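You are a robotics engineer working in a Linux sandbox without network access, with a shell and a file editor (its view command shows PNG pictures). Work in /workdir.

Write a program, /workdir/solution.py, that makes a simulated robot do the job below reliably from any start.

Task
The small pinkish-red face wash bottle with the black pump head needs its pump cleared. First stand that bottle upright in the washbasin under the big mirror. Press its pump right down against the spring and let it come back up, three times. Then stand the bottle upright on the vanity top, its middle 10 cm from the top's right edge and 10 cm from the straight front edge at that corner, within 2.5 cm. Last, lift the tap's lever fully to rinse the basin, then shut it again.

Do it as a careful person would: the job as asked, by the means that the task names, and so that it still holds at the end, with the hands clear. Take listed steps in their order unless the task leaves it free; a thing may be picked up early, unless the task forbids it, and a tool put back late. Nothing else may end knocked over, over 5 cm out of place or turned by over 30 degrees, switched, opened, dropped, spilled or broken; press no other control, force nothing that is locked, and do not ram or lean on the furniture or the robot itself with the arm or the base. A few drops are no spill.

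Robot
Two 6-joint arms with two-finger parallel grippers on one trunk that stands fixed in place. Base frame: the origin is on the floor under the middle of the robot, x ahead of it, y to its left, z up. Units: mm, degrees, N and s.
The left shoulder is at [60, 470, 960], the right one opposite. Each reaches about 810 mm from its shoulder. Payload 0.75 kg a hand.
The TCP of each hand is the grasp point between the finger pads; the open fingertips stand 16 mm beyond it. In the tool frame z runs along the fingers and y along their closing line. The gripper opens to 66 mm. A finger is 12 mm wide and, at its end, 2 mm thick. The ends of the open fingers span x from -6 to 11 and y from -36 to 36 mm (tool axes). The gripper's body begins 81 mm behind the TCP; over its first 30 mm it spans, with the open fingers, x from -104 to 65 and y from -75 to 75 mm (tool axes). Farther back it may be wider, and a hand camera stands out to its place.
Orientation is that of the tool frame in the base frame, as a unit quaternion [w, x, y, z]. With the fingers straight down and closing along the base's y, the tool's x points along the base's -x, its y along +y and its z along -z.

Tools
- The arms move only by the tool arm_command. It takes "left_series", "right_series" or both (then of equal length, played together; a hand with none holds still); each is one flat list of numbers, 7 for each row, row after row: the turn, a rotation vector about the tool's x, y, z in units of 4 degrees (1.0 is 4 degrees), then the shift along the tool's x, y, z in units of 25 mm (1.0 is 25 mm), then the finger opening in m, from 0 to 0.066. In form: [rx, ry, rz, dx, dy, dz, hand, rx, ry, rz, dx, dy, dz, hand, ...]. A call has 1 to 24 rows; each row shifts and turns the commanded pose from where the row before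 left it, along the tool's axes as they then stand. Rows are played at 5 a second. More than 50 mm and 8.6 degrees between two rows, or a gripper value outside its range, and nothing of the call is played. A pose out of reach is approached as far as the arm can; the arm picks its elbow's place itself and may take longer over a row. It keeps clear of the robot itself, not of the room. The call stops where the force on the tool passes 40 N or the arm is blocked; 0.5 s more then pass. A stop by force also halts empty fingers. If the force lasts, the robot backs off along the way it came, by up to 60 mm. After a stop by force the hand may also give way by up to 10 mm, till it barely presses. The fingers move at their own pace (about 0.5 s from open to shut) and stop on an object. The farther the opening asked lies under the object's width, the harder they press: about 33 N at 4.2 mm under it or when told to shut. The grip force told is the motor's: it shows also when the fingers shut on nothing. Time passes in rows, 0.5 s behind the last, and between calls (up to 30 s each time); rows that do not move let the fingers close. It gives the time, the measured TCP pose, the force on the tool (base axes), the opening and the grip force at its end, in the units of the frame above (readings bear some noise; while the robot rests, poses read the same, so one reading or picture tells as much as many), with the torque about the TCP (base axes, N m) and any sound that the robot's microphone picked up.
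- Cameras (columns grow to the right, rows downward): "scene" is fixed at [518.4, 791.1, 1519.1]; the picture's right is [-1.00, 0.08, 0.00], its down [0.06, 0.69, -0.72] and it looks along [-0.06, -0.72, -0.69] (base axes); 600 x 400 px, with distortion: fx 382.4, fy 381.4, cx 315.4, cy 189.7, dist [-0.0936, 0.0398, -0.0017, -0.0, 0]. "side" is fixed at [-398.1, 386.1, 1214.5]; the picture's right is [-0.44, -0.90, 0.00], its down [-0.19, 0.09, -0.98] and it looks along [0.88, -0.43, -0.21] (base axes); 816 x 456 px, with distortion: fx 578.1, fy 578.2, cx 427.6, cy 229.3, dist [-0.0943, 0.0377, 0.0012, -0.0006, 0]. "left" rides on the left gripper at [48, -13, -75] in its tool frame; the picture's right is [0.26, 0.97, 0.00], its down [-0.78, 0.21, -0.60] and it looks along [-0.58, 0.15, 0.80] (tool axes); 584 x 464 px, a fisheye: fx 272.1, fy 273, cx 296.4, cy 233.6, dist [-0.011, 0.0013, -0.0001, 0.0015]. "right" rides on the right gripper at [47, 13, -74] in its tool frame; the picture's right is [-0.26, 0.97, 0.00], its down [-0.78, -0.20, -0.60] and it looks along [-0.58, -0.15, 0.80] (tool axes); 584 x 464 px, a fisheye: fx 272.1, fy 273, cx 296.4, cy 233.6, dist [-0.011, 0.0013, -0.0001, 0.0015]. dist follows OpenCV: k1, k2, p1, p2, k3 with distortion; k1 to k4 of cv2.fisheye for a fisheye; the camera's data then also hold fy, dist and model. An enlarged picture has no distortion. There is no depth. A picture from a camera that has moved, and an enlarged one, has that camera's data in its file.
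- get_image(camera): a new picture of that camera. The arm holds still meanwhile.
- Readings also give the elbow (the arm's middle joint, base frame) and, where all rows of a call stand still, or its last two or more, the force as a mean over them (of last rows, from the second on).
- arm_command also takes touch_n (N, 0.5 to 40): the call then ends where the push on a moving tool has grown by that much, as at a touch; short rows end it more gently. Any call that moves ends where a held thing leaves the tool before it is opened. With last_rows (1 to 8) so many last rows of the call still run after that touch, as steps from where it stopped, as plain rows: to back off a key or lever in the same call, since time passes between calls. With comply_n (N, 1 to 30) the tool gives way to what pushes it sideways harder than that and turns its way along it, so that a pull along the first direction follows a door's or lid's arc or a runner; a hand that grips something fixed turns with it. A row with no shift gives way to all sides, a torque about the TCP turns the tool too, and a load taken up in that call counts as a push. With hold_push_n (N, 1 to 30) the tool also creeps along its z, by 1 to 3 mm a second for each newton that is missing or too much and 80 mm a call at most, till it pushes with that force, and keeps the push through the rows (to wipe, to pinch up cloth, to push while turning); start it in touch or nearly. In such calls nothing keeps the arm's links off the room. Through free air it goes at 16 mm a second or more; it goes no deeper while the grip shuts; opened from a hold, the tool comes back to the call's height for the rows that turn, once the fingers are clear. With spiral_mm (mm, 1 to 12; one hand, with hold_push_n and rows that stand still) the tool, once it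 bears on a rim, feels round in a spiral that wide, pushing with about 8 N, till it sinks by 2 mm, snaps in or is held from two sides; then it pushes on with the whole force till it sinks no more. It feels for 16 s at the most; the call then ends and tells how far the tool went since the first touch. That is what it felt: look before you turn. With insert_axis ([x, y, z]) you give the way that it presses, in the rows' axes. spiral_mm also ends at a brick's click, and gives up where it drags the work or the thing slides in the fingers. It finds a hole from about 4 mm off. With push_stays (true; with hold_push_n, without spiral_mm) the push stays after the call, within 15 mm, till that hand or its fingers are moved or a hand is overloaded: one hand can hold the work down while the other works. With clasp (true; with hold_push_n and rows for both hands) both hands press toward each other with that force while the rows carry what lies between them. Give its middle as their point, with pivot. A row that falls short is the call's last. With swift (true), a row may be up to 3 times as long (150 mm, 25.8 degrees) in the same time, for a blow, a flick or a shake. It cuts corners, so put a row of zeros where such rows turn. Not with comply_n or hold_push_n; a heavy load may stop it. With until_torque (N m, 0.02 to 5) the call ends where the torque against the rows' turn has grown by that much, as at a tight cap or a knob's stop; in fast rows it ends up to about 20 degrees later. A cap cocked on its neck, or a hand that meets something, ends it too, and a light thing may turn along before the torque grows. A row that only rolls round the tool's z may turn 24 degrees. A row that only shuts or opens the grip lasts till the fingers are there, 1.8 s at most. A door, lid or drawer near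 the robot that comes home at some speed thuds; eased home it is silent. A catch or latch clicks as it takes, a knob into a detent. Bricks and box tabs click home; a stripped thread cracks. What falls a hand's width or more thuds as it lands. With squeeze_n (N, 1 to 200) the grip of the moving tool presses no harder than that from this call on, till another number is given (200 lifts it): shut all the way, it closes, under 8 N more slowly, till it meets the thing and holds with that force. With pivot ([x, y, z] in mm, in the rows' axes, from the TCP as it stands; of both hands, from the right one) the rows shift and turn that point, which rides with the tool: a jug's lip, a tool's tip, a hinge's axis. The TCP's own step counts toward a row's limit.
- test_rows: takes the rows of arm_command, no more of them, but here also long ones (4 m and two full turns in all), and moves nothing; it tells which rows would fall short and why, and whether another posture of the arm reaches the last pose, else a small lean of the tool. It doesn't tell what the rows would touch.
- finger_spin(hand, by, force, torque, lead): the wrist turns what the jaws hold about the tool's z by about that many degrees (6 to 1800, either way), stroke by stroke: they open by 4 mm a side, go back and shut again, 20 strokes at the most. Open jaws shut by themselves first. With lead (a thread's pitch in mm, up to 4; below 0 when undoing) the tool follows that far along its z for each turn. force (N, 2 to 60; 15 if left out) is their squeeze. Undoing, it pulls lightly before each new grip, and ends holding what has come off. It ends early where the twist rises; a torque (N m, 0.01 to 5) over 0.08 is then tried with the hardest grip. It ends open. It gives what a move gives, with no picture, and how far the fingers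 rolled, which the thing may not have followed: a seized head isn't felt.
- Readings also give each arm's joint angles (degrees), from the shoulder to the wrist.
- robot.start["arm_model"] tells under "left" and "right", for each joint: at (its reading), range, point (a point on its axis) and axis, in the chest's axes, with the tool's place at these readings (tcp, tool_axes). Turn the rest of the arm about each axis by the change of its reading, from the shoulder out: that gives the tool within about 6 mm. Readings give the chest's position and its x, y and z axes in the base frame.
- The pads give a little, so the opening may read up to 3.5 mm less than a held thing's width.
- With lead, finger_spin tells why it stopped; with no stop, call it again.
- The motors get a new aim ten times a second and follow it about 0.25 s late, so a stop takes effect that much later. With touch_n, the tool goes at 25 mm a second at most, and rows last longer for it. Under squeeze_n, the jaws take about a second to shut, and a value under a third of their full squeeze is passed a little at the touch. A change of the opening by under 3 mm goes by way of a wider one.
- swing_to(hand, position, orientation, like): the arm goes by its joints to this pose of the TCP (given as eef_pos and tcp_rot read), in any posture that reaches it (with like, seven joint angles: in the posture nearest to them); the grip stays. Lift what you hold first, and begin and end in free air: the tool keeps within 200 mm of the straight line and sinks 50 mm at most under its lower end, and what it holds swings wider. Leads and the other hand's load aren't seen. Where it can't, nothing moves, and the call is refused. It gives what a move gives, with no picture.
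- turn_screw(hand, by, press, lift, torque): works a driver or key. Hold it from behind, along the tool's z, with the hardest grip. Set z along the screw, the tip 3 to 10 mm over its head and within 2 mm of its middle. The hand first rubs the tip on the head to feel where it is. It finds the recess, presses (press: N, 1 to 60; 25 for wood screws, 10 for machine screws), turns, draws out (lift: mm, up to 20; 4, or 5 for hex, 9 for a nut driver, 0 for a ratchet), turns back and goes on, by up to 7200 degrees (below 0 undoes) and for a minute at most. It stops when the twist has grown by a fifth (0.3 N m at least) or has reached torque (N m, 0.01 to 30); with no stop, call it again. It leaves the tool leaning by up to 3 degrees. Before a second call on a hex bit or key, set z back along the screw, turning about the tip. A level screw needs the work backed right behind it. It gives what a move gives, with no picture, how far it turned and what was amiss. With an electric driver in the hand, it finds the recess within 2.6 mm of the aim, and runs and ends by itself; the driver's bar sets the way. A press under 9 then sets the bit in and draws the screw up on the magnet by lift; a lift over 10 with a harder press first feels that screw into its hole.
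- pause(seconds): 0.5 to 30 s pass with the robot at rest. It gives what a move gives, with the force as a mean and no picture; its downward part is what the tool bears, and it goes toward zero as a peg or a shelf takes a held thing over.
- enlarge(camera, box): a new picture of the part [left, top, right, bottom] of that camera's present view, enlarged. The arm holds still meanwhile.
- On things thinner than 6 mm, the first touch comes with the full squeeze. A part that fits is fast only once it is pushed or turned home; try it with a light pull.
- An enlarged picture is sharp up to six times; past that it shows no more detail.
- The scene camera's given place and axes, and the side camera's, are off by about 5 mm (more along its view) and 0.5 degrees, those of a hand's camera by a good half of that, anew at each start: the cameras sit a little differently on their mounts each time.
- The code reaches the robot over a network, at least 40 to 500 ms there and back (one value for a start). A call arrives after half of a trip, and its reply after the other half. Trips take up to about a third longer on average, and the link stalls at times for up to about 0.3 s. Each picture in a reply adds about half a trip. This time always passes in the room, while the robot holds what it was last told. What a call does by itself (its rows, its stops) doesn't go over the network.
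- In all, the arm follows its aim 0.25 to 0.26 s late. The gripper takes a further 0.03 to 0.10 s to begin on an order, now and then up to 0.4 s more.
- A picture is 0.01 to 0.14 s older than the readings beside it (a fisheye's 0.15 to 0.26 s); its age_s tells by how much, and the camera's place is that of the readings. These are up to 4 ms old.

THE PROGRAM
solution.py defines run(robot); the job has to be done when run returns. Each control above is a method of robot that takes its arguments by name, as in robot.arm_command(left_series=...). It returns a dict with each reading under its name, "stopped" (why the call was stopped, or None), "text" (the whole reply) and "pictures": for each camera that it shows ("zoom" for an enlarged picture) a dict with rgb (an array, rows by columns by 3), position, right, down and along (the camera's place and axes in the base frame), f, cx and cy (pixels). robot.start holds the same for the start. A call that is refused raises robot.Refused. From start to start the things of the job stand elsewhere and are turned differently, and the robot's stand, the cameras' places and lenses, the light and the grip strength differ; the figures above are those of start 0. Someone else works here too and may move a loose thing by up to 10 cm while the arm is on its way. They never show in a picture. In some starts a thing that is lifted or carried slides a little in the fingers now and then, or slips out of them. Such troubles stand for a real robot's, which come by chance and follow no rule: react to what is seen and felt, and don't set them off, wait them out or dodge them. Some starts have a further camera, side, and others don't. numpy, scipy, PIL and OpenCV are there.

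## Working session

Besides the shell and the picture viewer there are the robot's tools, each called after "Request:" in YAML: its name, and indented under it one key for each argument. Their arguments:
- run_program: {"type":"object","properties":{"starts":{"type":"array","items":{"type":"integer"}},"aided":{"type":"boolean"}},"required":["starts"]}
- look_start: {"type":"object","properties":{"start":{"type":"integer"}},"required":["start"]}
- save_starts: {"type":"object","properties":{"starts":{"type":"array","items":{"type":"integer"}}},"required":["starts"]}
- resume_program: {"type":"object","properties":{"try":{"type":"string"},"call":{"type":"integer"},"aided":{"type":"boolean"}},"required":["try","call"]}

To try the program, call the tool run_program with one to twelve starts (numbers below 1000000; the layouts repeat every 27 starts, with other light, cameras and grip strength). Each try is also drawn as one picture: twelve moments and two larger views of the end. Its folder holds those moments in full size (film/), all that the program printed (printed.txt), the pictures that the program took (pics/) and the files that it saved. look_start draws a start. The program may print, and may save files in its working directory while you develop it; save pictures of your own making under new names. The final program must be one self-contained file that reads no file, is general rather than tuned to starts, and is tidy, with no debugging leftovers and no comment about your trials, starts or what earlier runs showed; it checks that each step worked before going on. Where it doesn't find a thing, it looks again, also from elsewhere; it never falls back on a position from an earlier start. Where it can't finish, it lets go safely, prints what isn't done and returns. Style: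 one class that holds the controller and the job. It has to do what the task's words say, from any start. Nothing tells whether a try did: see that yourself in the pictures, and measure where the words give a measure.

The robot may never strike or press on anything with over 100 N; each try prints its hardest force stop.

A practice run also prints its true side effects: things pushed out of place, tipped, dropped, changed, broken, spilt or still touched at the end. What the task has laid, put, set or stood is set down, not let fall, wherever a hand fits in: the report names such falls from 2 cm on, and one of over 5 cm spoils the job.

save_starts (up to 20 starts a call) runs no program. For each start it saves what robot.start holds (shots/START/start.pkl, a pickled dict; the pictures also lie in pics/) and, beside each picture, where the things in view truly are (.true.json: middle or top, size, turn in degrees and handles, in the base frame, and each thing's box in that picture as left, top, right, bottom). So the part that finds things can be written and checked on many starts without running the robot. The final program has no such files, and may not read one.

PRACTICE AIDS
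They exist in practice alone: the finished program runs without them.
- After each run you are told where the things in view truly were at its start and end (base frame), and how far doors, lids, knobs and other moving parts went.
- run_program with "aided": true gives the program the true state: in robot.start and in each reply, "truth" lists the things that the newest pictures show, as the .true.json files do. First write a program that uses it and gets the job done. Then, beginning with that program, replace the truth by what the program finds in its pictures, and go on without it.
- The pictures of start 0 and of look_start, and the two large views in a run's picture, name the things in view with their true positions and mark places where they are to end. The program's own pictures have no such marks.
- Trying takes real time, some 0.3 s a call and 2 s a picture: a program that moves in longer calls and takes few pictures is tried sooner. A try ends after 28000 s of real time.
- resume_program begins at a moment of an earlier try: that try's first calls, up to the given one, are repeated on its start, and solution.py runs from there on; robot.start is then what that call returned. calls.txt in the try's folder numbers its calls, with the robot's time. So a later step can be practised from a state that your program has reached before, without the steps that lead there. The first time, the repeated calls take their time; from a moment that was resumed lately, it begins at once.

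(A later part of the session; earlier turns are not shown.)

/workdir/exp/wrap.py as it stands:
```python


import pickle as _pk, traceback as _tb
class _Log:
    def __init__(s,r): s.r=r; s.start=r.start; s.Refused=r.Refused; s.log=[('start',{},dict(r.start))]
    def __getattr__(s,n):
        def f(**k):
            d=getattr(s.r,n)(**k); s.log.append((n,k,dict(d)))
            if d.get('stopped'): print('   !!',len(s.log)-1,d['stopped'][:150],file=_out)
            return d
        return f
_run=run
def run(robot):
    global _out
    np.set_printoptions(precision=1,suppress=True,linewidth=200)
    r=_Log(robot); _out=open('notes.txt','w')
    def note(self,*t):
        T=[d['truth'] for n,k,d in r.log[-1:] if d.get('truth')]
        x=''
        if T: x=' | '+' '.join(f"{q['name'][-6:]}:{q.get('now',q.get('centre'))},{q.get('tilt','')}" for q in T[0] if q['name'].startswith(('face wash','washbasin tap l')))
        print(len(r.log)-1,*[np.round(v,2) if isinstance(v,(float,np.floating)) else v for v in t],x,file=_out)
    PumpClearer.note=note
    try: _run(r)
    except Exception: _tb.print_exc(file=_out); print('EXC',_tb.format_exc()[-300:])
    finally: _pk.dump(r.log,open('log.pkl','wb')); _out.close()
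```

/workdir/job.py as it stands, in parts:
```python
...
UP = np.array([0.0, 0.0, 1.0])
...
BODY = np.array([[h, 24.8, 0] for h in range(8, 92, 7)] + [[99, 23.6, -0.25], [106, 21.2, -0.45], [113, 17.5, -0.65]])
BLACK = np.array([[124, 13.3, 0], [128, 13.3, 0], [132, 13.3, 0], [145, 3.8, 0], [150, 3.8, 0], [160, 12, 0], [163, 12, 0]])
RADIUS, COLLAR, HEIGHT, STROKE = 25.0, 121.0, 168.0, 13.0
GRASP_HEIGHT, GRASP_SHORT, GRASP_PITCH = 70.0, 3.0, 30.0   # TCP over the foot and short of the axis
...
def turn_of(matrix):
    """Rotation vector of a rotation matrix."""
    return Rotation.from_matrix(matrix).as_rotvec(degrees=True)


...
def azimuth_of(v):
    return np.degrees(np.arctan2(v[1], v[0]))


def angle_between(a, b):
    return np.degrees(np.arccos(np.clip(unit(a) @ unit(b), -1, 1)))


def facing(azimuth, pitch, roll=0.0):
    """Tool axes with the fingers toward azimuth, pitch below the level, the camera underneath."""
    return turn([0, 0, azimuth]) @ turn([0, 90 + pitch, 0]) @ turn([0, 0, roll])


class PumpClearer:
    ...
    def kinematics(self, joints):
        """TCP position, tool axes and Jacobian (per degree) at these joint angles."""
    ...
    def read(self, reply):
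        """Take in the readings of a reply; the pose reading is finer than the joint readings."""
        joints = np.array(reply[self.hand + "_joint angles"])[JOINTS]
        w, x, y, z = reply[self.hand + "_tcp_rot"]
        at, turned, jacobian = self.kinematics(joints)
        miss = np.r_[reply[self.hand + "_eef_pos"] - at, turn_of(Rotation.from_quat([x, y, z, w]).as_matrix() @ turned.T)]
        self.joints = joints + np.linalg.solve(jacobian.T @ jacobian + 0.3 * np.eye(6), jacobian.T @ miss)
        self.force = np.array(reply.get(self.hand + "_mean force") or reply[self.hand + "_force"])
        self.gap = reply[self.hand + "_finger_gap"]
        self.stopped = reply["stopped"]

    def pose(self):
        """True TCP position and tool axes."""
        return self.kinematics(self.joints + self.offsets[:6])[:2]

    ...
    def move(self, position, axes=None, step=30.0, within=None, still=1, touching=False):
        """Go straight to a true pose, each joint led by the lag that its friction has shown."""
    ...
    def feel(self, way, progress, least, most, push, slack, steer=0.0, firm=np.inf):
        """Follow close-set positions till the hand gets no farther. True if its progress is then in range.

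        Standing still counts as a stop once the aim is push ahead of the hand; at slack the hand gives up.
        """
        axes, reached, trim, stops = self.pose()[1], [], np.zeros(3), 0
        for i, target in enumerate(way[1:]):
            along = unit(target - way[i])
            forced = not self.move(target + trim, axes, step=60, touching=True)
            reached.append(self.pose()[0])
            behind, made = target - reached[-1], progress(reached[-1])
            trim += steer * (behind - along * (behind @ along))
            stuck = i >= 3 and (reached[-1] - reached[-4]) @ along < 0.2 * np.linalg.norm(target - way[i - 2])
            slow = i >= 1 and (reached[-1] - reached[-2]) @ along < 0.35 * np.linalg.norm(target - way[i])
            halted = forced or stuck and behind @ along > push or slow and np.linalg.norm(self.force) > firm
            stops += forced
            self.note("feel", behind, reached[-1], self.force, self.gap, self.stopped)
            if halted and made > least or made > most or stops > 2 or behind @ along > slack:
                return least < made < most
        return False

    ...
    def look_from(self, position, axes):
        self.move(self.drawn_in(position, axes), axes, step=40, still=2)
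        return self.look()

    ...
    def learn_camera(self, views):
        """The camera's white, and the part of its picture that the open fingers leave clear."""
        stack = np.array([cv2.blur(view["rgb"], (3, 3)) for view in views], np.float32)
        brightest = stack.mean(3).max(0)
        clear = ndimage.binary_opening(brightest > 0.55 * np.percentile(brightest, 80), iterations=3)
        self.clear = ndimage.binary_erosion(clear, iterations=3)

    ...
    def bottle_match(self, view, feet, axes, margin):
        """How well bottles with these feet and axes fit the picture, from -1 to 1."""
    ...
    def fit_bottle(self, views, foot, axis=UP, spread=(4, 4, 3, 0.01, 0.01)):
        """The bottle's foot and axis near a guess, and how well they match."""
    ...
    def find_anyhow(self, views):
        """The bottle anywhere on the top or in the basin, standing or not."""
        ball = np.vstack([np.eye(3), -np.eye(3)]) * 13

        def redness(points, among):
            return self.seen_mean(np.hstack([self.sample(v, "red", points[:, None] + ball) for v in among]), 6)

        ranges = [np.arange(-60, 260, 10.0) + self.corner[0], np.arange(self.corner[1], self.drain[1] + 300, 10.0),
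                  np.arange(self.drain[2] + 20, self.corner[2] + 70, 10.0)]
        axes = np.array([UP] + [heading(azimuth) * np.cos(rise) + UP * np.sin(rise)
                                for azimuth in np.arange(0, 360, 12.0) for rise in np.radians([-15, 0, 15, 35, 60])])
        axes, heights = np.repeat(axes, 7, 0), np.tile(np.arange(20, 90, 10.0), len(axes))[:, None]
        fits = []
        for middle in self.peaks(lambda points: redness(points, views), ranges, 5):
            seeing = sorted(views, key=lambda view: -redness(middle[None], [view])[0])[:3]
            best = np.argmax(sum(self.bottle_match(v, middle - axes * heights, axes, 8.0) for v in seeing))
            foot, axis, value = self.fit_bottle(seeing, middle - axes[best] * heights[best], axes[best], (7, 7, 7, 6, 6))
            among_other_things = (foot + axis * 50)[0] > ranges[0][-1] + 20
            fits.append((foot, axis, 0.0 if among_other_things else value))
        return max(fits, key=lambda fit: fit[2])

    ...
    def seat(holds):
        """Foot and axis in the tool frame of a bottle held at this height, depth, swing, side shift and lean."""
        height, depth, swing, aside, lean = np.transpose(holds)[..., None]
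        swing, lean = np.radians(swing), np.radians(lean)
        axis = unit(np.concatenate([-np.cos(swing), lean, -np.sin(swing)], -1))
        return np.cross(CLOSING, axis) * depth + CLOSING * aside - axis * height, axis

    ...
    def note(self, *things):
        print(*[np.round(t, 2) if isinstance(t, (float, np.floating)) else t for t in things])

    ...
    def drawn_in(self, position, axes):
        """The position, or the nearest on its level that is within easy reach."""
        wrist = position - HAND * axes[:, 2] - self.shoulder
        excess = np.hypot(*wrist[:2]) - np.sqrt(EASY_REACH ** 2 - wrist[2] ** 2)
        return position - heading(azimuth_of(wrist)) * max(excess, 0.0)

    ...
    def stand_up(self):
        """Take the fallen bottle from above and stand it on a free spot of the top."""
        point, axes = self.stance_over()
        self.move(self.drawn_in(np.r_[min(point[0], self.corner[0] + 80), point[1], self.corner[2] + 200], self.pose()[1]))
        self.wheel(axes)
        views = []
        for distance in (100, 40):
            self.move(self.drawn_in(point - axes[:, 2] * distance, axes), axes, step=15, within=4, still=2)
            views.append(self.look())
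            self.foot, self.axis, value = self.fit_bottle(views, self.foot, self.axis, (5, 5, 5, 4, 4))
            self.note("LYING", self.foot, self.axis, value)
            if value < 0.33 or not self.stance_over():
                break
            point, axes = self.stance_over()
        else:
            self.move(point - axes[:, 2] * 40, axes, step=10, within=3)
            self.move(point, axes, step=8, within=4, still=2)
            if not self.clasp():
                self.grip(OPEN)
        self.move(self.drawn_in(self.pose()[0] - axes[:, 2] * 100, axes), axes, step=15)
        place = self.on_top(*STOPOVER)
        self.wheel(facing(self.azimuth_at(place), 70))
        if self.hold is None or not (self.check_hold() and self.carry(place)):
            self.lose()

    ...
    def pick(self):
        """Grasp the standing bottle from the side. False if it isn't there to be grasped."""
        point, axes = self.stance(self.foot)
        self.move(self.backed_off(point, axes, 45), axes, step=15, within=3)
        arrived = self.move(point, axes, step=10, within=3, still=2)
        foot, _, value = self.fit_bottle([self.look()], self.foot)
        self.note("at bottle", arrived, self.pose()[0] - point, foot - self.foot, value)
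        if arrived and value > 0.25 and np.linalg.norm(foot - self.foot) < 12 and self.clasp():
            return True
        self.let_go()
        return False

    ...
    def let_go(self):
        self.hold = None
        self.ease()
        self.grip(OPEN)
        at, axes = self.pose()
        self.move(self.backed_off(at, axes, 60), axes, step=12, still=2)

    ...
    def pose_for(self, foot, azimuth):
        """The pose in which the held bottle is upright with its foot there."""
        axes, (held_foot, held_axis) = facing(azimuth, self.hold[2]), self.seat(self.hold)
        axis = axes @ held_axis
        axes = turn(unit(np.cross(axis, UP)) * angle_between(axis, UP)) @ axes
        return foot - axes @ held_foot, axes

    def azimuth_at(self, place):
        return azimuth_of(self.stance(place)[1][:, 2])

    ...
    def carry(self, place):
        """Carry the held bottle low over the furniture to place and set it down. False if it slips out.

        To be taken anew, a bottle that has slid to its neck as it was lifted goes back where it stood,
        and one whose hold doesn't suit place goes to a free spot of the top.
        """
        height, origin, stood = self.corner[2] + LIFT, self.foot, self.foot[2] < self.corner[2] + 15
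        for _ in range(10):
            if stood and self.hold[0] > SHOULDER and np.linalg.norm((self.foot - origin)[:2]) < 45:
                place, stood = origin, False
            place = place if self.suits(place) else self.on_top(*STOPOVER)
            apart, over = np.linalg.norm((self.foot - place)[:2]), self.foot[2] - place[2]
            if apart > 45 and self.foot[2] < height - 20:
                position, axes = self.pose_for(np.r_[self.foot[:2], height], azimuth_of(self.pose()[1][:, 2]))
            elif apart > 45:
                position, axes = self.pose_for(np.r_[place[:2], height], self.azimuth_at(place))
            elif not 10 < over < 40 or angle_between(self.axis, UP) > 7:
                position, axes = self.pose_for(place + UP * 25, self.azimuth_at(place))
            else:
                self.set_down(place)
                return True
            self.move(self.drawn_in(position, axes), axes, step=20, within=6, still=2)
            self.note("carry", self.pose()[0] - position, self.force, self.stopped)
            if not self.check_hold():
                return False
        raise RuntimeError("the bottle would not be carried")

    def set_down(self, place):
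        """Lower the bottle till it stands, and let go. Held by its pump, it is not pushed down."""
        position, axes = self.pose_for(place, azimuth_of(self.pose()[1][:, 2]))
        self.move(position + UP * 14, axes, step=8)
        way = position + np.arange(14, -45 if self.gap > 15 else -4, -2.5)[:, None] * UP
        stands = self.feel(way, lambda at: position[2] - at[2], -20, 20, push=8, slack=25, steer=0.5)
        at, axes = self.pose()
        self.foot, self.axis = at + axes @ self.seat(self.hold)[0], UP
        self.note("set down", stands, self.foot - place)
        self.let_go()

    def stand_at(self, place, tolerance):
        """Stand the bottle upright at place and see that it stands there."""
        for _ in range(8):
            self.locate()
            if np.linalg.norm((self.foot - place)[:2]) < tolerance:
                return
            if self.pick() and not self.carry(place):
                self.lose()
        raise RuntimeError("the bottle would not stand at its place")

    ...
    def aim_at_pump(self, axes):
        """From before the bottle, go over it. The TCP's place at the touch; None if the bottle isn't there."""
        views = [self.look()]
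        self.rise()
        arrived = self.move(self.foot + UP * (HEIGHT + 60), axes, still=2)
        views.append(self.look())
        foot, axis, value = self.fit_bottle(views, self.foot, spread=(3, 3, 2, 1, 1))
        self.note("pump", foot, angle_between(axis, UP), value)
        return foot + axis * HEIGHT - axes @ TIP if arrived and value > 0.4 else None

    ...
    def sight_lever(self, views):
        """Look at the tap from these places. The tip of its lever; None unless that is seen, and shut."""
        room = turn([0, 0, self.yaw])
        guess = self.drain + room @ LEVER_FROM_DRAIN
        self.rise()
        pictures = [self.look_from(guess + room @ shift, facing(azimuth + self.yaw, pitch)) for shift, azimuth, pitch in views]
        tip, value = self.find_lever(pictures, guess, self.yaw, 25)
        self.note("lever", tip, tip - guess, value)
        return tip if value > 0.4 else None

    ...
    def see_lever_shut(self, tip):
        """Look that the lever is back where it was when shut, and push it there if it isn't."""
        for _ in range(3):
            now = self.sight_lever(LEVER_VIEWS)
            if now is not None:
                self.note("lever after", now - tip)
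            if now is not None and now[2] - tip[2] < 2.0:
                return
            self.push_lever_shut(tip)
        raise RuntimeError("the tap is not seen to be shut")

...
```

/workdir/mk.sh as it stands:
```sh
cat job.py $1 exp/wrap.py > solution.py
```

```bash
cd /workdir && python3 - <<'E'
s=open('job.py').read()
def rep(a,b):
    global s
    assert s.count(a)==1,(a,s.count(a))
    s=s.replace(a,b)
rep("BLACK = np.array([[124, 13.3, 0], [128, 13.3, 0], [132, 13.3, 0], [145, 3.8, 0], [150, 3.8, 0], [160, 12, 0], [163, 12, 0]])",
    "BLACK = np.array([[124, 13.3, 0], [128, 13.3, 0], [132, 13.3, 0],\n                  [145, 3.8, 0], [150, 3.8, 0], [160, 12, 0], [163, 12, 0]])")
rep("""        w, x, y, z = reply[self.hand + "_tcp_rot"]
        at, turned, jacobian = self.kinematics(joints)
        miss = np.r_[reply[self.hand + "_eef_pos"] - at, turn_of(Rotation.from_quat([x, y, z, w]).as_matrix() @ turned.T)]
""","""        axes = Rotation.from_quat(np.roll(reply[self.hand + "_tcp_rot"], -1)).as_matrix()
        at, turned, jacobian = self.kinematics(joints)
        miss = np.r_[reply[self.hand + "_eef_pos"] - at, turn_of(axes @ turned.T)]
""")
rep("""            best = np.argmax(sum(self.bottle_match(v, middle - axes * heights, axes, 8.0) for v in seeing))
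            foot, axis, value = self.fit_bottle(seeing, middle - axes[best] * heights[best], axes[best], (7, 7, 7, 6, 6))
""","""            feet = middle - axes * heights
            best = np.argmax(sum(self.bottle_match(v, feet, axes, 8.0) for v in seeing))
            foot, axis, value = self.fit_bottle(seeing, feet[best], axes[best], (7, 7, 7, 6, 6))
""")
rep("""        self.move(self.drawn_in(np.r_[min(point[0], self.corner[0] + 80), point[1], self.corner[2] + 200], self.pose()[1]))
""","""        over = np.r_[min(point[0], self.corner[0] + 80), point[1], self.corner[2] + 200]
        self.move(self.drawn_in(over, self.pose()[1]))
""")
rep("""        pictures = [self.look_from(guess + room @ shift, facing(azimuth + self.yaw, pitch)) for shift, azimuth, pitch in views]
""","""        pictures = [self.look_from(guess + room @ shift, facing(azimuth + self.yaw, pitch))
                    for shift, azimuth, pitch in views]
""")
rep("""            if now is not None:
                self.note("lever after", now - tip)
""","""            self.note("lever after", [0, 0, 99] if now is None else now - tip)
""")
rep('"""The camera\'s white, and the part of its picture that the open fingers leave clear."""','"""Find the part of the picture that the open fingers leave clear."""')
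rep("if arrived and value > 0.4 else None","if arrived and value > 0.35 else None")
rep("if arrived and value > 0.25 and","if arrived and value > 0.2 and")
rep("""            apart, over = np.linalg.norm((self.foot - place)[:2]), self.foot[2] - place[2]
            if apart > 45 and self.foot[2] < height - 20:
                position, axes = self.pose_for(np.r_[self.foot[:2], height], azimuth_of(self.pose()[1][:, 2]))
            elif apart > 45:
                position, axes = self.pose_for(np.r_[place[:2], height], self.azimuth_at(place))
            elif not 10 < over < 40 or angle_between(self.axis, UP) > 7:
                position, axes = self.pose_for(place + UP * 25, self.azimuth_at(place))
            else:
                self.set_down(place)
                return True
""","""            if np.linalg.norm((self.foot - place)[:2]) < 45:
                if 10 < self.foot[2] - place[2] < 40 and angle_between(self.axis, UP) < 7 and self.set_down(place):
                    return True
                position, axes = self.pose_for(place + UP * 25, self.azimuth_at(place))
            elif self.foot[2] < height - 20:
                position, axes = self.pose_for(np.r_[self.foot[:2], height], azimuth_of(self.pose()[1][:, 2]))
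            else:
                position, axes = self.pose_for(np.r_[place[:2], height], self.azimuth_at(place))
""")
i=s.index("    def set_down(self, place):"); k=s.index("    def stand_at(self")
s=s[:i]+'''    def set_down(self, place):
        """Lower the bottle till it stands, and let go. False, and still held, if it meets nothing.

        Held by the pump's stem, it is not pushed down.
        """
        position, axes = self.pose_for(place, azimuth_of(self.pose()[1][:, 2]))
        by_stem = self.gap < 15
        self.move(position + UP * 14, axes, step=8)
        way = position + np.arange(14, -4 if by_stem else -45, -2.5)[:, None] * UP
        if not self.feel(way, lambda at: position[2] - at[2], -np.inf, 20, push=8, slack=25, steer=0.5) and not by_stem:
            return False
        at, axes = self.pose()
        self.foot, self.axis = at + axes @ self.seat(self.hold)[0], UP
        self.note("set down", True, self.foot - place)
        self.let_go()
        return True

'''+s[k:]
open('job.py','w').write(s)
E
cat > mkfinal.py <<'E'
import re,ast
s=open('job.py').read()
s=re.sub(r'    def note\(self, \*things\):\n.*\n\n','',s)
s=''.join(l for l in s.splitlines(True) if not l.strip().startswith('self.note('))
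assert 'note' not in s; ast.parse(s)
print('long lines',[i+1 for i,l in enumerate(s.splitlines()) if len(l)>120],len(s.splitlines()),'lines')
open('solution.py','w').write(s)
E
python3 mkfinal.py; python3 -m pyflakes solution.py 2>&1 | head; ./mk.sh
```

```text
long lines [] 1014 lines
python3.13: No module named pyflakes
```

Request:
run_program:
  starts: [200,201,202,203,204,205,206,207,208,209,210,211]

```text
start 200: the program ran to its end; ended at 274 s after 198 calls; force stops 0; side effects: none; picture: runs/021_start200/film.png
truly, at the start (base frame, mm): face wash bottle middle [536.0, 26.0, 898.0], turned 3.0 degrees; washbasin top [488.0, 345.0, 722.0], turned -90.0 degrees; face wash bottle pump middle [536.0, 19.0, 992.0], slid to -0.0 (shut 0.0, open 13.0); vanity right top top [500.0, -50.0, 830.0], turned -90.0 degrees; washbasin tap lever middle [677.0, 348.0, 937.0], turned to -0.0 degrees (shut 0.0, open 28.0); deodorant can cap middle [524.0, -498.0, 961.0], turned -80.0 degrees; sun spray bottle cap middle [518.0, -588.0, 946.0], turned -90.0 degrees; lotion bottle pump middle [567.0, -376.0, 993.0], slid to -0.0 (shut 0.0, open 13.0); deodorant can cap middle [518.0, -412.0, 856.0], turned -90.0 degrees; deodorant can middle [524.0, -498.0, 863.0], turned -80.0 degrees; hairspray can cap middle [622.0, -500.0, 951.0], turned -90.0 degrees; sun spray bottle middle [518.0, -588.0, 856.0], turned -90.0 degrees; lotion bottle pump middle [666.0, -368.0, 1033.0], slid to -0.0 (shut 0.0, open 13.0); lotion bottle middle [574.0, -378.0, 866.0], turned -105.0 degrees; dry shampoo can cap middle [678.0, -555.0, 991.0], turned -90.0 degrees; deodorant can middle [518.0, -412.0, 811.0], turned -90.0 degrees
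truly, at the end (base frame, mm): face wash bottle middle [479.0, -61.0, 898.0], turned -7.0 degrees; washbasin top [488.0, 345.0, 722.0], turned -90.0 degrees; face wash bottle pump middle [478.0, -68.0, 992.0], slid to -0.0 (shut 0.0, open 13.0); vanity right top top [500.0, -50.0, 830.0], turned -90.0 degrees; washbasin tap lever middle [677.0, 348.0, 937.0], turned to -0.0 degrees (shut 0.0, open 28.0); deodorant can cap middle [524.0, -498.0, 961.0], turned -80.0 degrees; sun spray bottle cap middle [518.0, -588.0, 946.0], turned -90.0 degrees; lotion bottle pump middle [567.0, -376.0, 993.0], slid to -0.0 (shut 0.0, open 13.0); deodorant can cap middle [518.0, -412.0, 856.0], turned -90.0 degrees; deodorant can middle [524.0, -498.0, 863.0], turned -80.0 degrees; hairspray can cap middle [622.0, -500.0, 951.0], turned -90.0 degrees; sun spray bottle middle [518.0, -588.0, 856.0], turned -90.0 degrees; lotion bottle pump middle [666.0, -368.0, 1033.0], slid to -0.0 (shut 0.0, open 13.0); dry shampoo can cap middle [678.0, -555.0, 991.0], turned -90.0 degrees; lotion bottle middle [574.0, -378.0, 866.0], turned -105.0 degrees; deodorant can middle [518.0, -412.0, 811.0], turned -90.0 degrees
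truly, parts that move: face wash bottle pump slides from 0 (shut) to 13 (open) mm: -0 at the start, -0 to 13 on the way, -0 at the end; washbasin tap lever turns from 0 (shut) to 28 (open) degrees: -0 at the start, -0 to 28 on the way, -0 at the end; lotion bottle pump slides from 0 (shut) to 13 (open) mm: -0 at the start, -0 to -0 on the way, -0 at the end; hair claw jaw turns from 0 (shut) to 50 (open) degrees: -0 at the start, -0 to -0 on the way, -0 at the end; hand lotion bottle pump slides from 0 (shut) to 13 (open) mm: -0 at the start, -0 to -0 on the way, -0 at the end; micellar water bottle pump slides from 0 (shut) to 13 (open) mm: -0 at the start, -0 to -0 on the way, -0 at the end; mouth rinse bottle flip lid turns from 0 (shut) to 150 (open) degrees: -0 at the start, -0 to -0 on the way, -0 at the end; hand soap bottle pump slides from 0 (shut) to 13 (open) mm: -0 at the start, -0 to -0 on the way, -0 at the end

start 201: the program ran to its end; ended at 287 s after 210 calls; force stops 0; side effects: none; picture: runs/021_start201/film.png
truly, at the start (base frame, mm): face wash bottle middle [583.0, -29.0, 898.0], turned -179.0 degrees; washbasin top [538.0, 295.0, 722.0], turned -90.0 degrees; face wash bottle pump middle [583.0, -22.0, 992.0], slid to -0.0 (shut 0.0, open 13.0); vanity right top top [550.0, -100.0, 830.0], turned -90.0 degrees; washbasin tap lever middle [727.0, 298.0, 937.0], turned to -0.0 degrees (shut 0.0, open 28.0); deodorant can cap middle [574.0, -548.0, 961.0], turned -80.0 degrees; lotion bottle pump middle [617.0, -426.0, 993.0], slid to -0.0 (shut 0.0, open 13.0); sun spray bottle cap middle [568.0, -638.0, 946.0], turned -90.0 degrees; deodorant can cap middle [568.0, -462.0, 856.0], turned -90.0 degrees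; deodorant can middle [574.0, -548.0, 863.0], turned -80.0 degrees; hairspray can cap middle [672.0, -550.0, 951.0], turned -90.0 degrees; lotion bottle pump middle [716.0, -418.0, 1033.0], slid to -0.0 (shut 0.0, open 13.0); sun spray bottle middle [568.0, -638.0, 856.0], turned -90.0 degrees; deodorant can middle [568.0, -462.0, 811.0], turned -90.0 degrees; lotion bottle middle [624.0, -428.0, 866.0], turned -105.0 degrees
truly, at the end (base frame, mm): face wash bottle middle [524.0, -111.0, 898.0], turned -171.0 degrees; washbasin top [538.0, 295.0, 722.0], turned -90.0 degrees; face wash bottle pump middle [523.0, -105.0, 992.0], slid to -0.0 (shut 0.0, open 13.0); vanity right top top [550.0, -100.0, 830.0], turned -90.0 degrees; washbasin tap lever middle [727.0, 298.0, 937.0], turned to -0.0 degrees (shut 0.0, open 28.0); deodorant can cap middle [574.0, -548.0, 961.0], turned -80.0 degrees; lotion bottle pump middle [617.0, -426.0, 993.0], slid to -0.0 (shut 0.0, open 13.0); sun spray bottle cap middle [568.0, -638.0, 946.0], turned -90.0 degrees; deodorant can cap middle [568.0, -462.0, 856.0], turned -90.0 degrees; deodorant can middle [574.0, -548.0, 863.0], turned -80.0 degrees; hairspray can cap middle [672.0, -550.0, 951.0], turned -90.0 degrees; lotion bottle pump middle [716.0, -418.0, 1033.0], slid to -0.0 (shut 0.0, open 13.0); sun spray bottle middle [568.0, -638.0, 856.0], turned -90.0 degrees; deodorant can middle [568.0, -462.0, 811.0], turned -90.0 degrees; lotion bottle middle [624.0, -428.0, 866.0], turned -105.0 degrees
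truly, parts that move: face wash bottle pump slides from 0 (shut) to 13 (open) mm: -0 at the start, -0 to 13 on the way, -0 at the end; washbasin tap lever turns from 0 (shut) to 28 (open) degrees: -0 at the start, -0 to 28 on the way, -0 at the end; lotion bottle pump slides from 0 (shut) to 13 (open) mm: -0 at the start, -0 to -0 on the way, -0 at the end; hand lotion bottle pump slides from 0 (shut) to 13 (open) mm: -0 at the start, -0 to -0 on the way, -0 at the end; hair claw jaw turns from 0 (shut) to 50 (open) degrees: -0 at the start, -0 to -0 on the way, -0 at the end; micellar water bottle pump slides from 0 (shut) to 13 (open) mm: -0 at the start, -0 to -0 on the way, -0 at the end; mouth rinse bottle flip lid turns from 0 (shut) to 150 (open) degrees: -0 at the start, -0 to -0 on the way, -0 at the end; hand soap bottle pump slides from 0 (shut) to 13 (open) mm: -0 at the start, -0 to -0 on the way, -0 at the end

start 202: the program ran to its end; ended at 277 s after 202 calls; force stops 0; side effects: none; picture: runs/021_start202/film.png
truly, at the start (base frame, mm): face wash bottle middle [531.0, 19.0, 898.0], turned -178.0 degrees; washbasin top [488.0, 345.0, 722.0], turned -90.0 degrees; face wash bottle pump middle [531.0, 26.0, 992.0], slid to -0.0 (shut 0.0, open 13.0); vanity right top top [500.0, -50.0, 830.0], turned -90.0 degrees; washbasin tap lever middle [677.0, 348.0, 937.0], turned to -0.0 degrees (shut 0.0, open 28.0); deodorant can cap middle [524.0, -498.0, 961.0], turned -80.0 degrees; sun spray bottle cap middle [518.0, -588.0, 946.0], turned -90.0 degrees; lotion bottle pump middle [567.0, -376.0, 993.0], slid to -0.0 (shut 0.0, open 13.0); deodorant can cap middle [518.0, -412.0, 856.0], turned -90.0 degrees; deodorant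 can middle [524.0, -498.0, 863.0], turned -80.0 degrees; hairspray can cap middle [622.0, -500.0, 951.0], turned -90.0 degrees; sun spray bottle middle [518.0, -588.0, 856.0], turned -90.0 degrees; lotion bottle pump middle [666.0, -368.0, 1033.0], slid to -0.0 (shut 0.0, open 13.0); dry shampoo can cap middle [678.0, -555.0, 991.0], turned -90.0 degrees; lotion bottle middle [574.0, -378.0, 866.0], turned -105.0 degrees; deodorant can middle [518.0, -412.0, 811.0], turned -90.0 degrees
truly, at the end (base frame, mm): face wash bottle middle [477.0, -60.0, 898.0], turned 174.0 degrees; washbasin top [488.0, 345.0, 722.0], turned -90.0 degrees; face wash bottle pump middle [478.0, -53.0, 992.0], slid to -0.0 (shut 0.0, open 13.0); vanity right top top [500.0, -50.0, 830.0], turned -90.0 degrees; washbasin tap lever middle [677.0, 348.0, 937.0], turned to 0.2 degrees (shut 0.0, open 28.0); deodorant can cap middle [524.0, -498.0, 961.0], turned -80.0 degrees; sun spray bottle cap middle [518.0, -588.0, 946.0], turned -90.0 degrees; lotion bottle pump middle [567.0, -376.0, 993.0], slid to -0.0 (shut 0.0, open 13.0); deodorant can cap middle [518.0, -412.0, 856.0], turned -90.0 degrees; deodorant can middle [524.0, -498.0, 863.0], turned -80.0 degrees; hairspray can cap middle [622.0, -500.0, 951.0], turned -90.0 degrees; sun spray bottle middle [518.0, -588.0, 856.0], turned -90.0 degrees; lotion bottle pump middle [666.0, -368.0, 1033.0], slid to -0.0 (shut 0.0, open 13.0); dry shampoo can cap middle [678.0, -555.0, 991.0], turned -90.0 degrees; lotion bottle middle [574.0, -378.0, 866.0], turned -105.0 degrees; deodorant can middle [518.0, -412.0, 811.0], turned -90.0 degrees
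truly, parts that move: face wash bottle pump slides from 0 (shut) to 13 (open) mm: -0 at the start, -0 to 13 on the way, -0 at the end; washbasin tap lever turns from 0 (shut) to 28 (open) degrees: -0 at the start, -0 to 28 on the way, 0.2 at the end; lotion bottle pump slides from 0 (shut) to 13 (open) mm: -0 at the start, -0 to -0 on the way, -0 at the end; hair claw jaw turns from 0 (shut) to 50 (open) degrees: -0 at the start, -0 to -0 on the way, -0 at the end; hand lotion bottle pump slides from 0 (shut) to 13 (open) mm: -0 at the start, -0 to -0 on the way, -0 at the end; micellar water bottle pump slides from 0 (shut) to 13 (open) mm: -0 at the start, -0 to -0 on the way, -0 at the end; mouth rinse bottle flip lid turns from 0 (shut) to 150 (open) degrees: -0 at the start, -0 to -0 on the way, -0 at the end

start 203: the program ran to its end; ended at 300 s after 199 calls; force stops 0; side effects: none; picture: runs/021_start203/film.png
truly, at the start (base frame, mm): face wash bottle middle [534.0, 19.0, 898.0], turned 100.0 degrees; washbasin top [488.0, 345.0, 722.0], turned -90.0 degrees; face wash bottle pump middle [541.0, 20.0, 992.0], slid to -0.0 (shut 0.0, open 13.0); vanity right top top [500.0, -50.0, 830.0], turned -90.0 degrees; washbasin tap lever middle [677.0, 348.0, 937.0], turned to -0.0 degrees (shut 0.0, open 28.0); deodorant can cap middle [524.0, -498.0, 961.0], turned -80.0 degrees; sun spray bottle cap middle [518.0, -588.0, 946.0], turned -90.0 degrees; lotion bottle pump middle [567.0, -376.0, 993.0], slid to -0.0 (shut 0.0, open 13.0); deodorant can cap middle [518.0, -412.0, 856.0], turned -90.0 degrees; deodorant can middle [524.0, -498.0, 863.0], turned -80.0 degrees; hairspray can cap middle [622.0, -500.0, 951.0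], turned -90.0 degrees; sun spray bottle middle [518.0, -588.0, 856.0], turned -90.0 degrees; lotion bottle pump middle [666.0, -368.0, 1033.0], slid to -0.0 (shut 0.0, open 13.0); dry shampoo can cap middle [678.0, -555.0, 991.0], turned -90.0 degrees; lotion bottle middle [574.0, -378.0, 866.0], turned -105.0 degrees; deodorant can middle [518.0, -412.0, 811.0], turned -90.0 degrees
truly, at the end (base frame, mm): face wash bottle middle [480.0, -61.0, 898.0], turned 93.0 degrees; washbasin top [488.0, 345.0, 722.0], turned -90.0 degrees; face wash bottle pump middle [487.0, -61.0, 992.0], slid to -0.0 (shut 0.0, open 13.0); vanity right top top [500.0, -50.0, 830.0], turned -90.0 degrees; washbasin tap lever middle [677.0, 348.0, 937.0], turned to 0.0 degrees (shut 0.0, open 28.0); deodorant can cap middle [524.0, -498.0, 961.0], turned -80.0 degrees; sun spray bottle cap middle [518.0, -588.0, 946.0], turned -90.0 degrees; lotion bottle pump middle [567.0, -376.0, 993.0], slid to -0.0 (shut 0.0, open 13.0); deodorant can cap middle [518.0, -412.0, 856.0], turned -90.0 degrees; deodorant can middle [524.0, -498.0, 863.0], turned -80.0 degrees; hairspray can cap middle [622.0, -500.0, 951.0], turned -90.0 degrees; sun spray bottle middle [518.0, -588.0, 856.0], turned -90.0 degrees; lotion bottle pump middle [666.0, -368.0, 1033.0], slid to -0.0 (shut 0.0, open 13.0); dry shampoo can cap middle [678.0, -555.0, 991.0], turned -90.0 degrees; lotion bottle middle [574.0, -378.0, 866.0], turned -105.0 degrees; deodorant can middle [518.0, -412.0, 811.0], turned -90.0 degrees
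truly, parts that move: face wash bottle pump slides from 0 (shut) to 13 (open) mm: -0 at the start, -0 to 13 on the way, -0 at the end; washbasin tap lever turns from 0 (shut) to 28 (open) degrees: -0 at the start, -0 to 28 on the way, 0 at the end; lotion bottle pump slides from 0 (shut) to 13 (open) mm: -0 at the start, -0 to -0 on the way, -0 at the end; hair claw jaw turns from 0 (shut) to 50 (open) degrees: -0 at the start, -0 to -0 on the way, -0 at the end; hand lotion bottle pump slides from 0 (shut) to 13 (open) mm: -0 at the start, -0 to -0 on the way, -0 at the end; micellar water bottle pump slides from 0 (shut) to 13 (open) mm: -0 at the start, -0 to -0 on the way, -0 at the end; mouth rinse bottle flip lid turns from 0 (shut) to 150 (open) degrees: -0 at the start, -0 to -0 on the way, -0 at the end; hand soap bottle pump slides from 0 (shut) to 13 (open) mm: -0 at the start, -0 to -0 on the way, -0 at the end

start 204: the program ran to its end; ended at 275 s after 191 calls; force stops 0; side effects: none; picture: runs/021_start204/film.png
truly, at the start (base frame, mm): face wash bottle middle [531.0, 19.0, 898.0], turned 162.0 degrees; washbasin top [488.0, 345.0, 722.0], turned -90.0 degrees; face wash bottle pump middle [533.0, 25.0, 992.0], slid to -0.0 (shut 0.0, open 13.0); vanity right top top [500.0, -50.0, 830.0], turned -90.0 degrees; washbasin tap lever middle [677.0, 348.0, 937.0], turned to -0.0 degrees (shut 0.0, open 28.0); deodorant can cap middle [524.0, -498.0, 961.0], turned -80.0 degrees; sun spray bottle cap middle [518.0, -588.0, 946.0], turned -90.0 degrees; lotion bottle pump middle [567.0, -376.0, 993.0], slid to -0.0 (shut 0.0, open 13.0); deodorant can cap middle [518.0, -412.0, 856.0], turned -90.0 degrees; deodorant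 can middle [524.0, -498.0, 863.0], turned -80.0 degrees; hairspray can cap middle [622.0, -500.0, 951.0], turned -90.0 degrees; sun spray bottle middle [518.0, -588.0, 856.0], turned -90.0 degrees; lotion bottle pump middle [666.0, -368.0, 1033.0], slid to -0.0 (shut 0.0, open 13.0); dry shampoo can cap middle [678.0, -555.0, 991.0], turned -90.0 degrees; lotion bottle middle [574.0, -378.0, 866.0], turned -105.0 degrees; deodorant can middle [518.0, -412.0, 811.0], turned -90.0 degrees
truly, at the end (base frame, mm): face wash bottle middle [476.0, -62.0, 898.0], turned 155.0 degrees; washbasin top [488.0, 345.0, 722.0], turned -90.0 degrees; face wash bottle pump middle [479.0, -56.0, 992.0], slid to -0.0 (shut 0.0, open 13.0); vanity right top top [500.0, -50.0, 830.0], turned -90.0 degrees; washbasin tap lever middle [677.0, 348.0, 937.0], turned to -0.0 degrees (shut 0.0, open 28.0); deodorant can cap middle [524.0, -498.0, 961.0], turned -80.0 degrees; sun spray bottle cap middle [518.0, -588.0, 946.0], turned -90.0 degrees; lotion bottle pump middle [567.0, -376.0, 993.0], slid to -0.0 (shut 0.0, open 13.0); deodorant can cap middle [518.0, -412.0, 856.0], turned -90.0 degrees; deodorant can middle [524.0, -498.0, 863.0], turned -80.0 degrees; hairspray can cap middle [622.0, -500.0, 951.0], turned -90.0 degrees; sun spray bottle middle [518.0, -588.0, 856.0], turned -90.0 degrees; lotion bottle pump middle [666.0, -368.0, 1033.0], slid to -0.0 (shut 0.0, open 13.0); dry shampoo can cap middle [678.0, -555.0, 991.0], turned -90.0 degrees; lotion bottle middle [574.0, -378.0, 866.0], turned -105.0 degrees; deodorant can middle [518.0, -412.0, 811.0], turned -90.0 degrees
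truly, parts that move: face wash bottle pump slides from 0 (shut) to 13 (open) mm: -0 at the start, -0 to 13 on the way, -0 at the end; washbasin tap lever turns from 0 (shut) to 28 (open) degrees: -0 at the start, -0 to 28 on the way, -0 at the end; lotion bottle pump slides from 0 (shut) to 13 (open) mm: -0 at the start, -0 to -0 on the way, -0 at the end; hair claw jaw turns from 0 (shut) to 50 (open) degrees: -0 at the start, -0 to -0 on the way, -0 at the end; hand lotion bottle pump slides from 0 (shut) to 13 (open) mm: -0 at the start, -0 to -0 on the way, -0 at the end; micellar water bottle pump slides from 0 (shut) to 13 (open) mm: -0 at the start, -0 to -0 on the way, -0 at the end; mouth rinse bottle flip lid turns from 0 (shut) to 150 (open) degrees: -0 at the start, -0 to -0 on the way, -0 at the end; hand soap bottle pump slides from 0 (shut) to 13 (open) mm: -0 at the start, -0 to -0 on the way, -0 at the end

start 205: the program ran to its end; ended at 305 s after 192 calls; force stops 0; side effects: none; picture: runs/021_start205/film.png
truly, at the start (base frame, mm): face wash bottle middle [530.0, -69.0, 898.0], turned 2.0 degrees; washbasin top [488.0, 245.0, 722.0], turned -90.0 degrees; face wash bottle pump middle [530.0, -76.0, 992.0], slid to -0.0 (shut 0.0, open 13.0); vanity right top top [500.0, -150.0, 830.0], turned -90.0 degrees; washbasin tap lever middle [677.0, 248.0, 937.0], turned to -0.0 degrees (shut 0.0, open 28.0); deodorant can cap middle [524.0, -598.0, 961.0], turned -80.0 degrees; sun spray bottle cap middle [518.0, -688.0, 946.0], turned -90.0 degrees; lotion bottle pump middle [567.0, -476.0, 993.0], slid to -0.0 (shut 0.0, open 13.0); deodorant can middle [524.0, -598.0, 863.0], turned -80.0 degrees; deodorant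 can cap middle [518.0, -512.0, 856.0], turned -90.0 degrees; hairspray can cap middle [622.0, -600.0, 951.0], turned -90.0 degrees; sun spray bottle middle [518.0, -688.0, 856.0], turned -90.0 degrees; dry shampoo can cap middle [678.0, -655.0, 991.0], turned -90.0 degrees; lotion bottle pump middle [666.0, -468.0, 1033.0], slid to -0.0 (shut 0.0, open 13.0); deodorant can middle [518.0, -512.0, 811.0], turned -90.0 degrees; lotion bottle middle [574.0, -478.0, 866.0], turned -105.0 degrees
truly, at the end (base frame, mm): face wash bottle middle [473.0, -158.0, 898.0], turned 16.0 degrees; washbasin top [488.0, 245.0, 722.0], turned -90.0 degrees; face wash bottle pump middle [475.0, -165.0, 992.0], slid to -0.0 (shut 0.0, open 13.0); vanity right top top [500.0, -150.0, 830.0], turned -90.0 degrees; washbasin tap lever middle [677.0, 248.0, 937.0], turned to -0.0 degrees (shut 0.0, open 28.0); deodorant can cap middle [524.0, -598.0, 961.0], turned -80.0 degrees; sun spray bottle cap middle [518.0, -688.0, 946.0], turned -90.0 degrees; lotion bottle pump middle [567.0, -476.0, 993.0], slid to -0.0 (shut 0.0, open 13.0); deodorant can middle [524.0, -598.0, 863.0], turned -80.0 degrees; deodorant can cap middle [518.0, -512.0, 856.0], turned -90.0 degrees; hairspray can cap middle [622.0, -600.0, 951.0], turned -90.0 degrees; sun spray bottle middle [518.0, -688.0, 856.0], turned -90.0 degrees; dry shampoo can cap middle [678.0, -655.0, 991.0], turned -90.0 degrees; lotion bottle pump middle [666.0, -468.0, 1033.0], slid to -0.0 (shut 0.0, open 13.0); deodorant can middle [518.0, -512.0, 811.0], turned -90.0 degrees; lotion bottle middle [574.0, -478.0, 866.0], turned -105.0 degrees
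truly, parts that move: face wash bottle pump slides from 0 (shut) to 13 (open) mm: -0 at the start, -0 to 13 on the way, -0 at the end; washbasin tap lever turns from 0 (shut) to 28 (open) degrees: -0 at the start, -0 to 28 on the way, -0 at the end; lotion bottle pump slides from 0 (shut) to 13 (open) mm: -0 at the start, -0 to -0 on the way, -0 at the end; hand lotion bottle pump slides from 0 (shut) to 13 (open) mm: -0 at the start, -0 to -0 on the way, -0 at the end; hair claw jaw turns from 0 (shut) to 50 (open) degrees: -0 at the start, -0 to -0 on the way, -0 at the end; micellar water bottle pump slides from 0 (shut) to 13 (open) mm: -0 at the start, -0 to -0 on the way, -0 at the end; hand soap bottle pump slides from 0 (shut) to 13 (open) mm: -0 at the start, -0 to -0 on the way, -0 at the end; mouth rinse bottle flip lid turns from 0 (shut) to 150 (open) degrees: -0 at the start, -0 to -0 on the way, -0 at the end

start 206: the program ran to its end; ended at 324 s after 197 calls; force stops 0; side effects: none; picture: runs/021_start206/film.png
truly, at the start (base frame, mm): face wash bottle middle [530.0, 9.0, 898.0], turned -25.0 degrees; washbasin top [488.0, 345.0, 722.0], turned -90.0 degrees; face wash bottle pump middle [527.0, 3.0, 992.0], slid to -0.0 (shut 0.0, open 13.0); vanity right top top [500.0, -50.0, 830.0], turned -90.0 degrees; washbasin tap lever middle [677.0, 348.0, 937.0], turned to -0.0 degrees (shut 0.0, open 28.0); deodorant can cap middle [524.0, -498.0, 961.0], turned -80.0 degrees; sun spray bottle cap middle [518.0, -588.0, 946.0], turned -90.0 degrees; lotion bottle pump middle [567.0, -376.0, 993.0], slid to -0.0 (shut 0.0, open 13.0); deodorant can cap middle [518.0, -412.0, 856.0], turned -90.0 degrees; deodorant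 can middle [524.0, -498.0, 863.0], turned -80.0 degrees; hairspray can cap middle [622.0, -500.0, 951.0], turned -90.0 degrees; sun spray bottle middle [518.0, -588.0, 856.0], turned -90.0 degrees; lotion bottle pump middle [666.0, -368.0, 1033.0], slid to -0.0 (shut 0.0, open 13.0); dry shampoo can cap middle [678.0, -555.0, 991.0], turned -90.0 degrees; lotion bottle middle [574.0, -378.0, 866.0], turned -105.0 degrees; deodorant can middle [518.0, -412.0, 811.0], turned -90.0 degrees
truly, at the end (base frame, mm): face wash bottle middle [476.0, -62.0, 898.0], turned -30.0 degrees; washbasin top [488.0, 345.0, 722.0], turned -90.0 degrees; face wash bottle pump middle [473.0, -68.0, 992.0], slid to -0.0 (shut 0.0, open 13.0); vanity right top top [500.0, -50.0, 830.0], turned -90.0 degrees; washbasin tap lever middle [677.0, 348.0, 937.0], turned to -0.0 degrees (shut 0.0, open 28.0); deodorant can cap middle [524.0, -498.0, 961.0], turned -80.0 degrees; sun spray bottle cap middle [518.0, -588.0, 946.0], turned -90.0 degrees; lotion bottle pump middle [567.0, -376.0, 993.0], slid to -0.0 (shut 0.0, open 13.0); deodorant can cap middle [518.0, -412.0, 856.0], turned -90.0 degrees; deodorant can middle [524.0, -498.0, 863.0], turned -80.0 degrees; hairspray can cap middle [622.0, -500.0, 951.0], turned -90.0 degrees; sun spray bottle middle [518.0, -588.0, 856.0], turned -90.0 degrees; lotion bottle pump middle [666.0, -368.0, 1033.0], slid to -0.0 (shut 0.0, open 13.0); dry shampoo can cap middle [678.0, -555.0, 991.0], turned -90.0 degrees; lotion bottle middle [574.0, -378.0, 866.0], turned -105.0 degrees; deodorant can middle [518.0, -412.0, 811.0], turned -90.0 degrees
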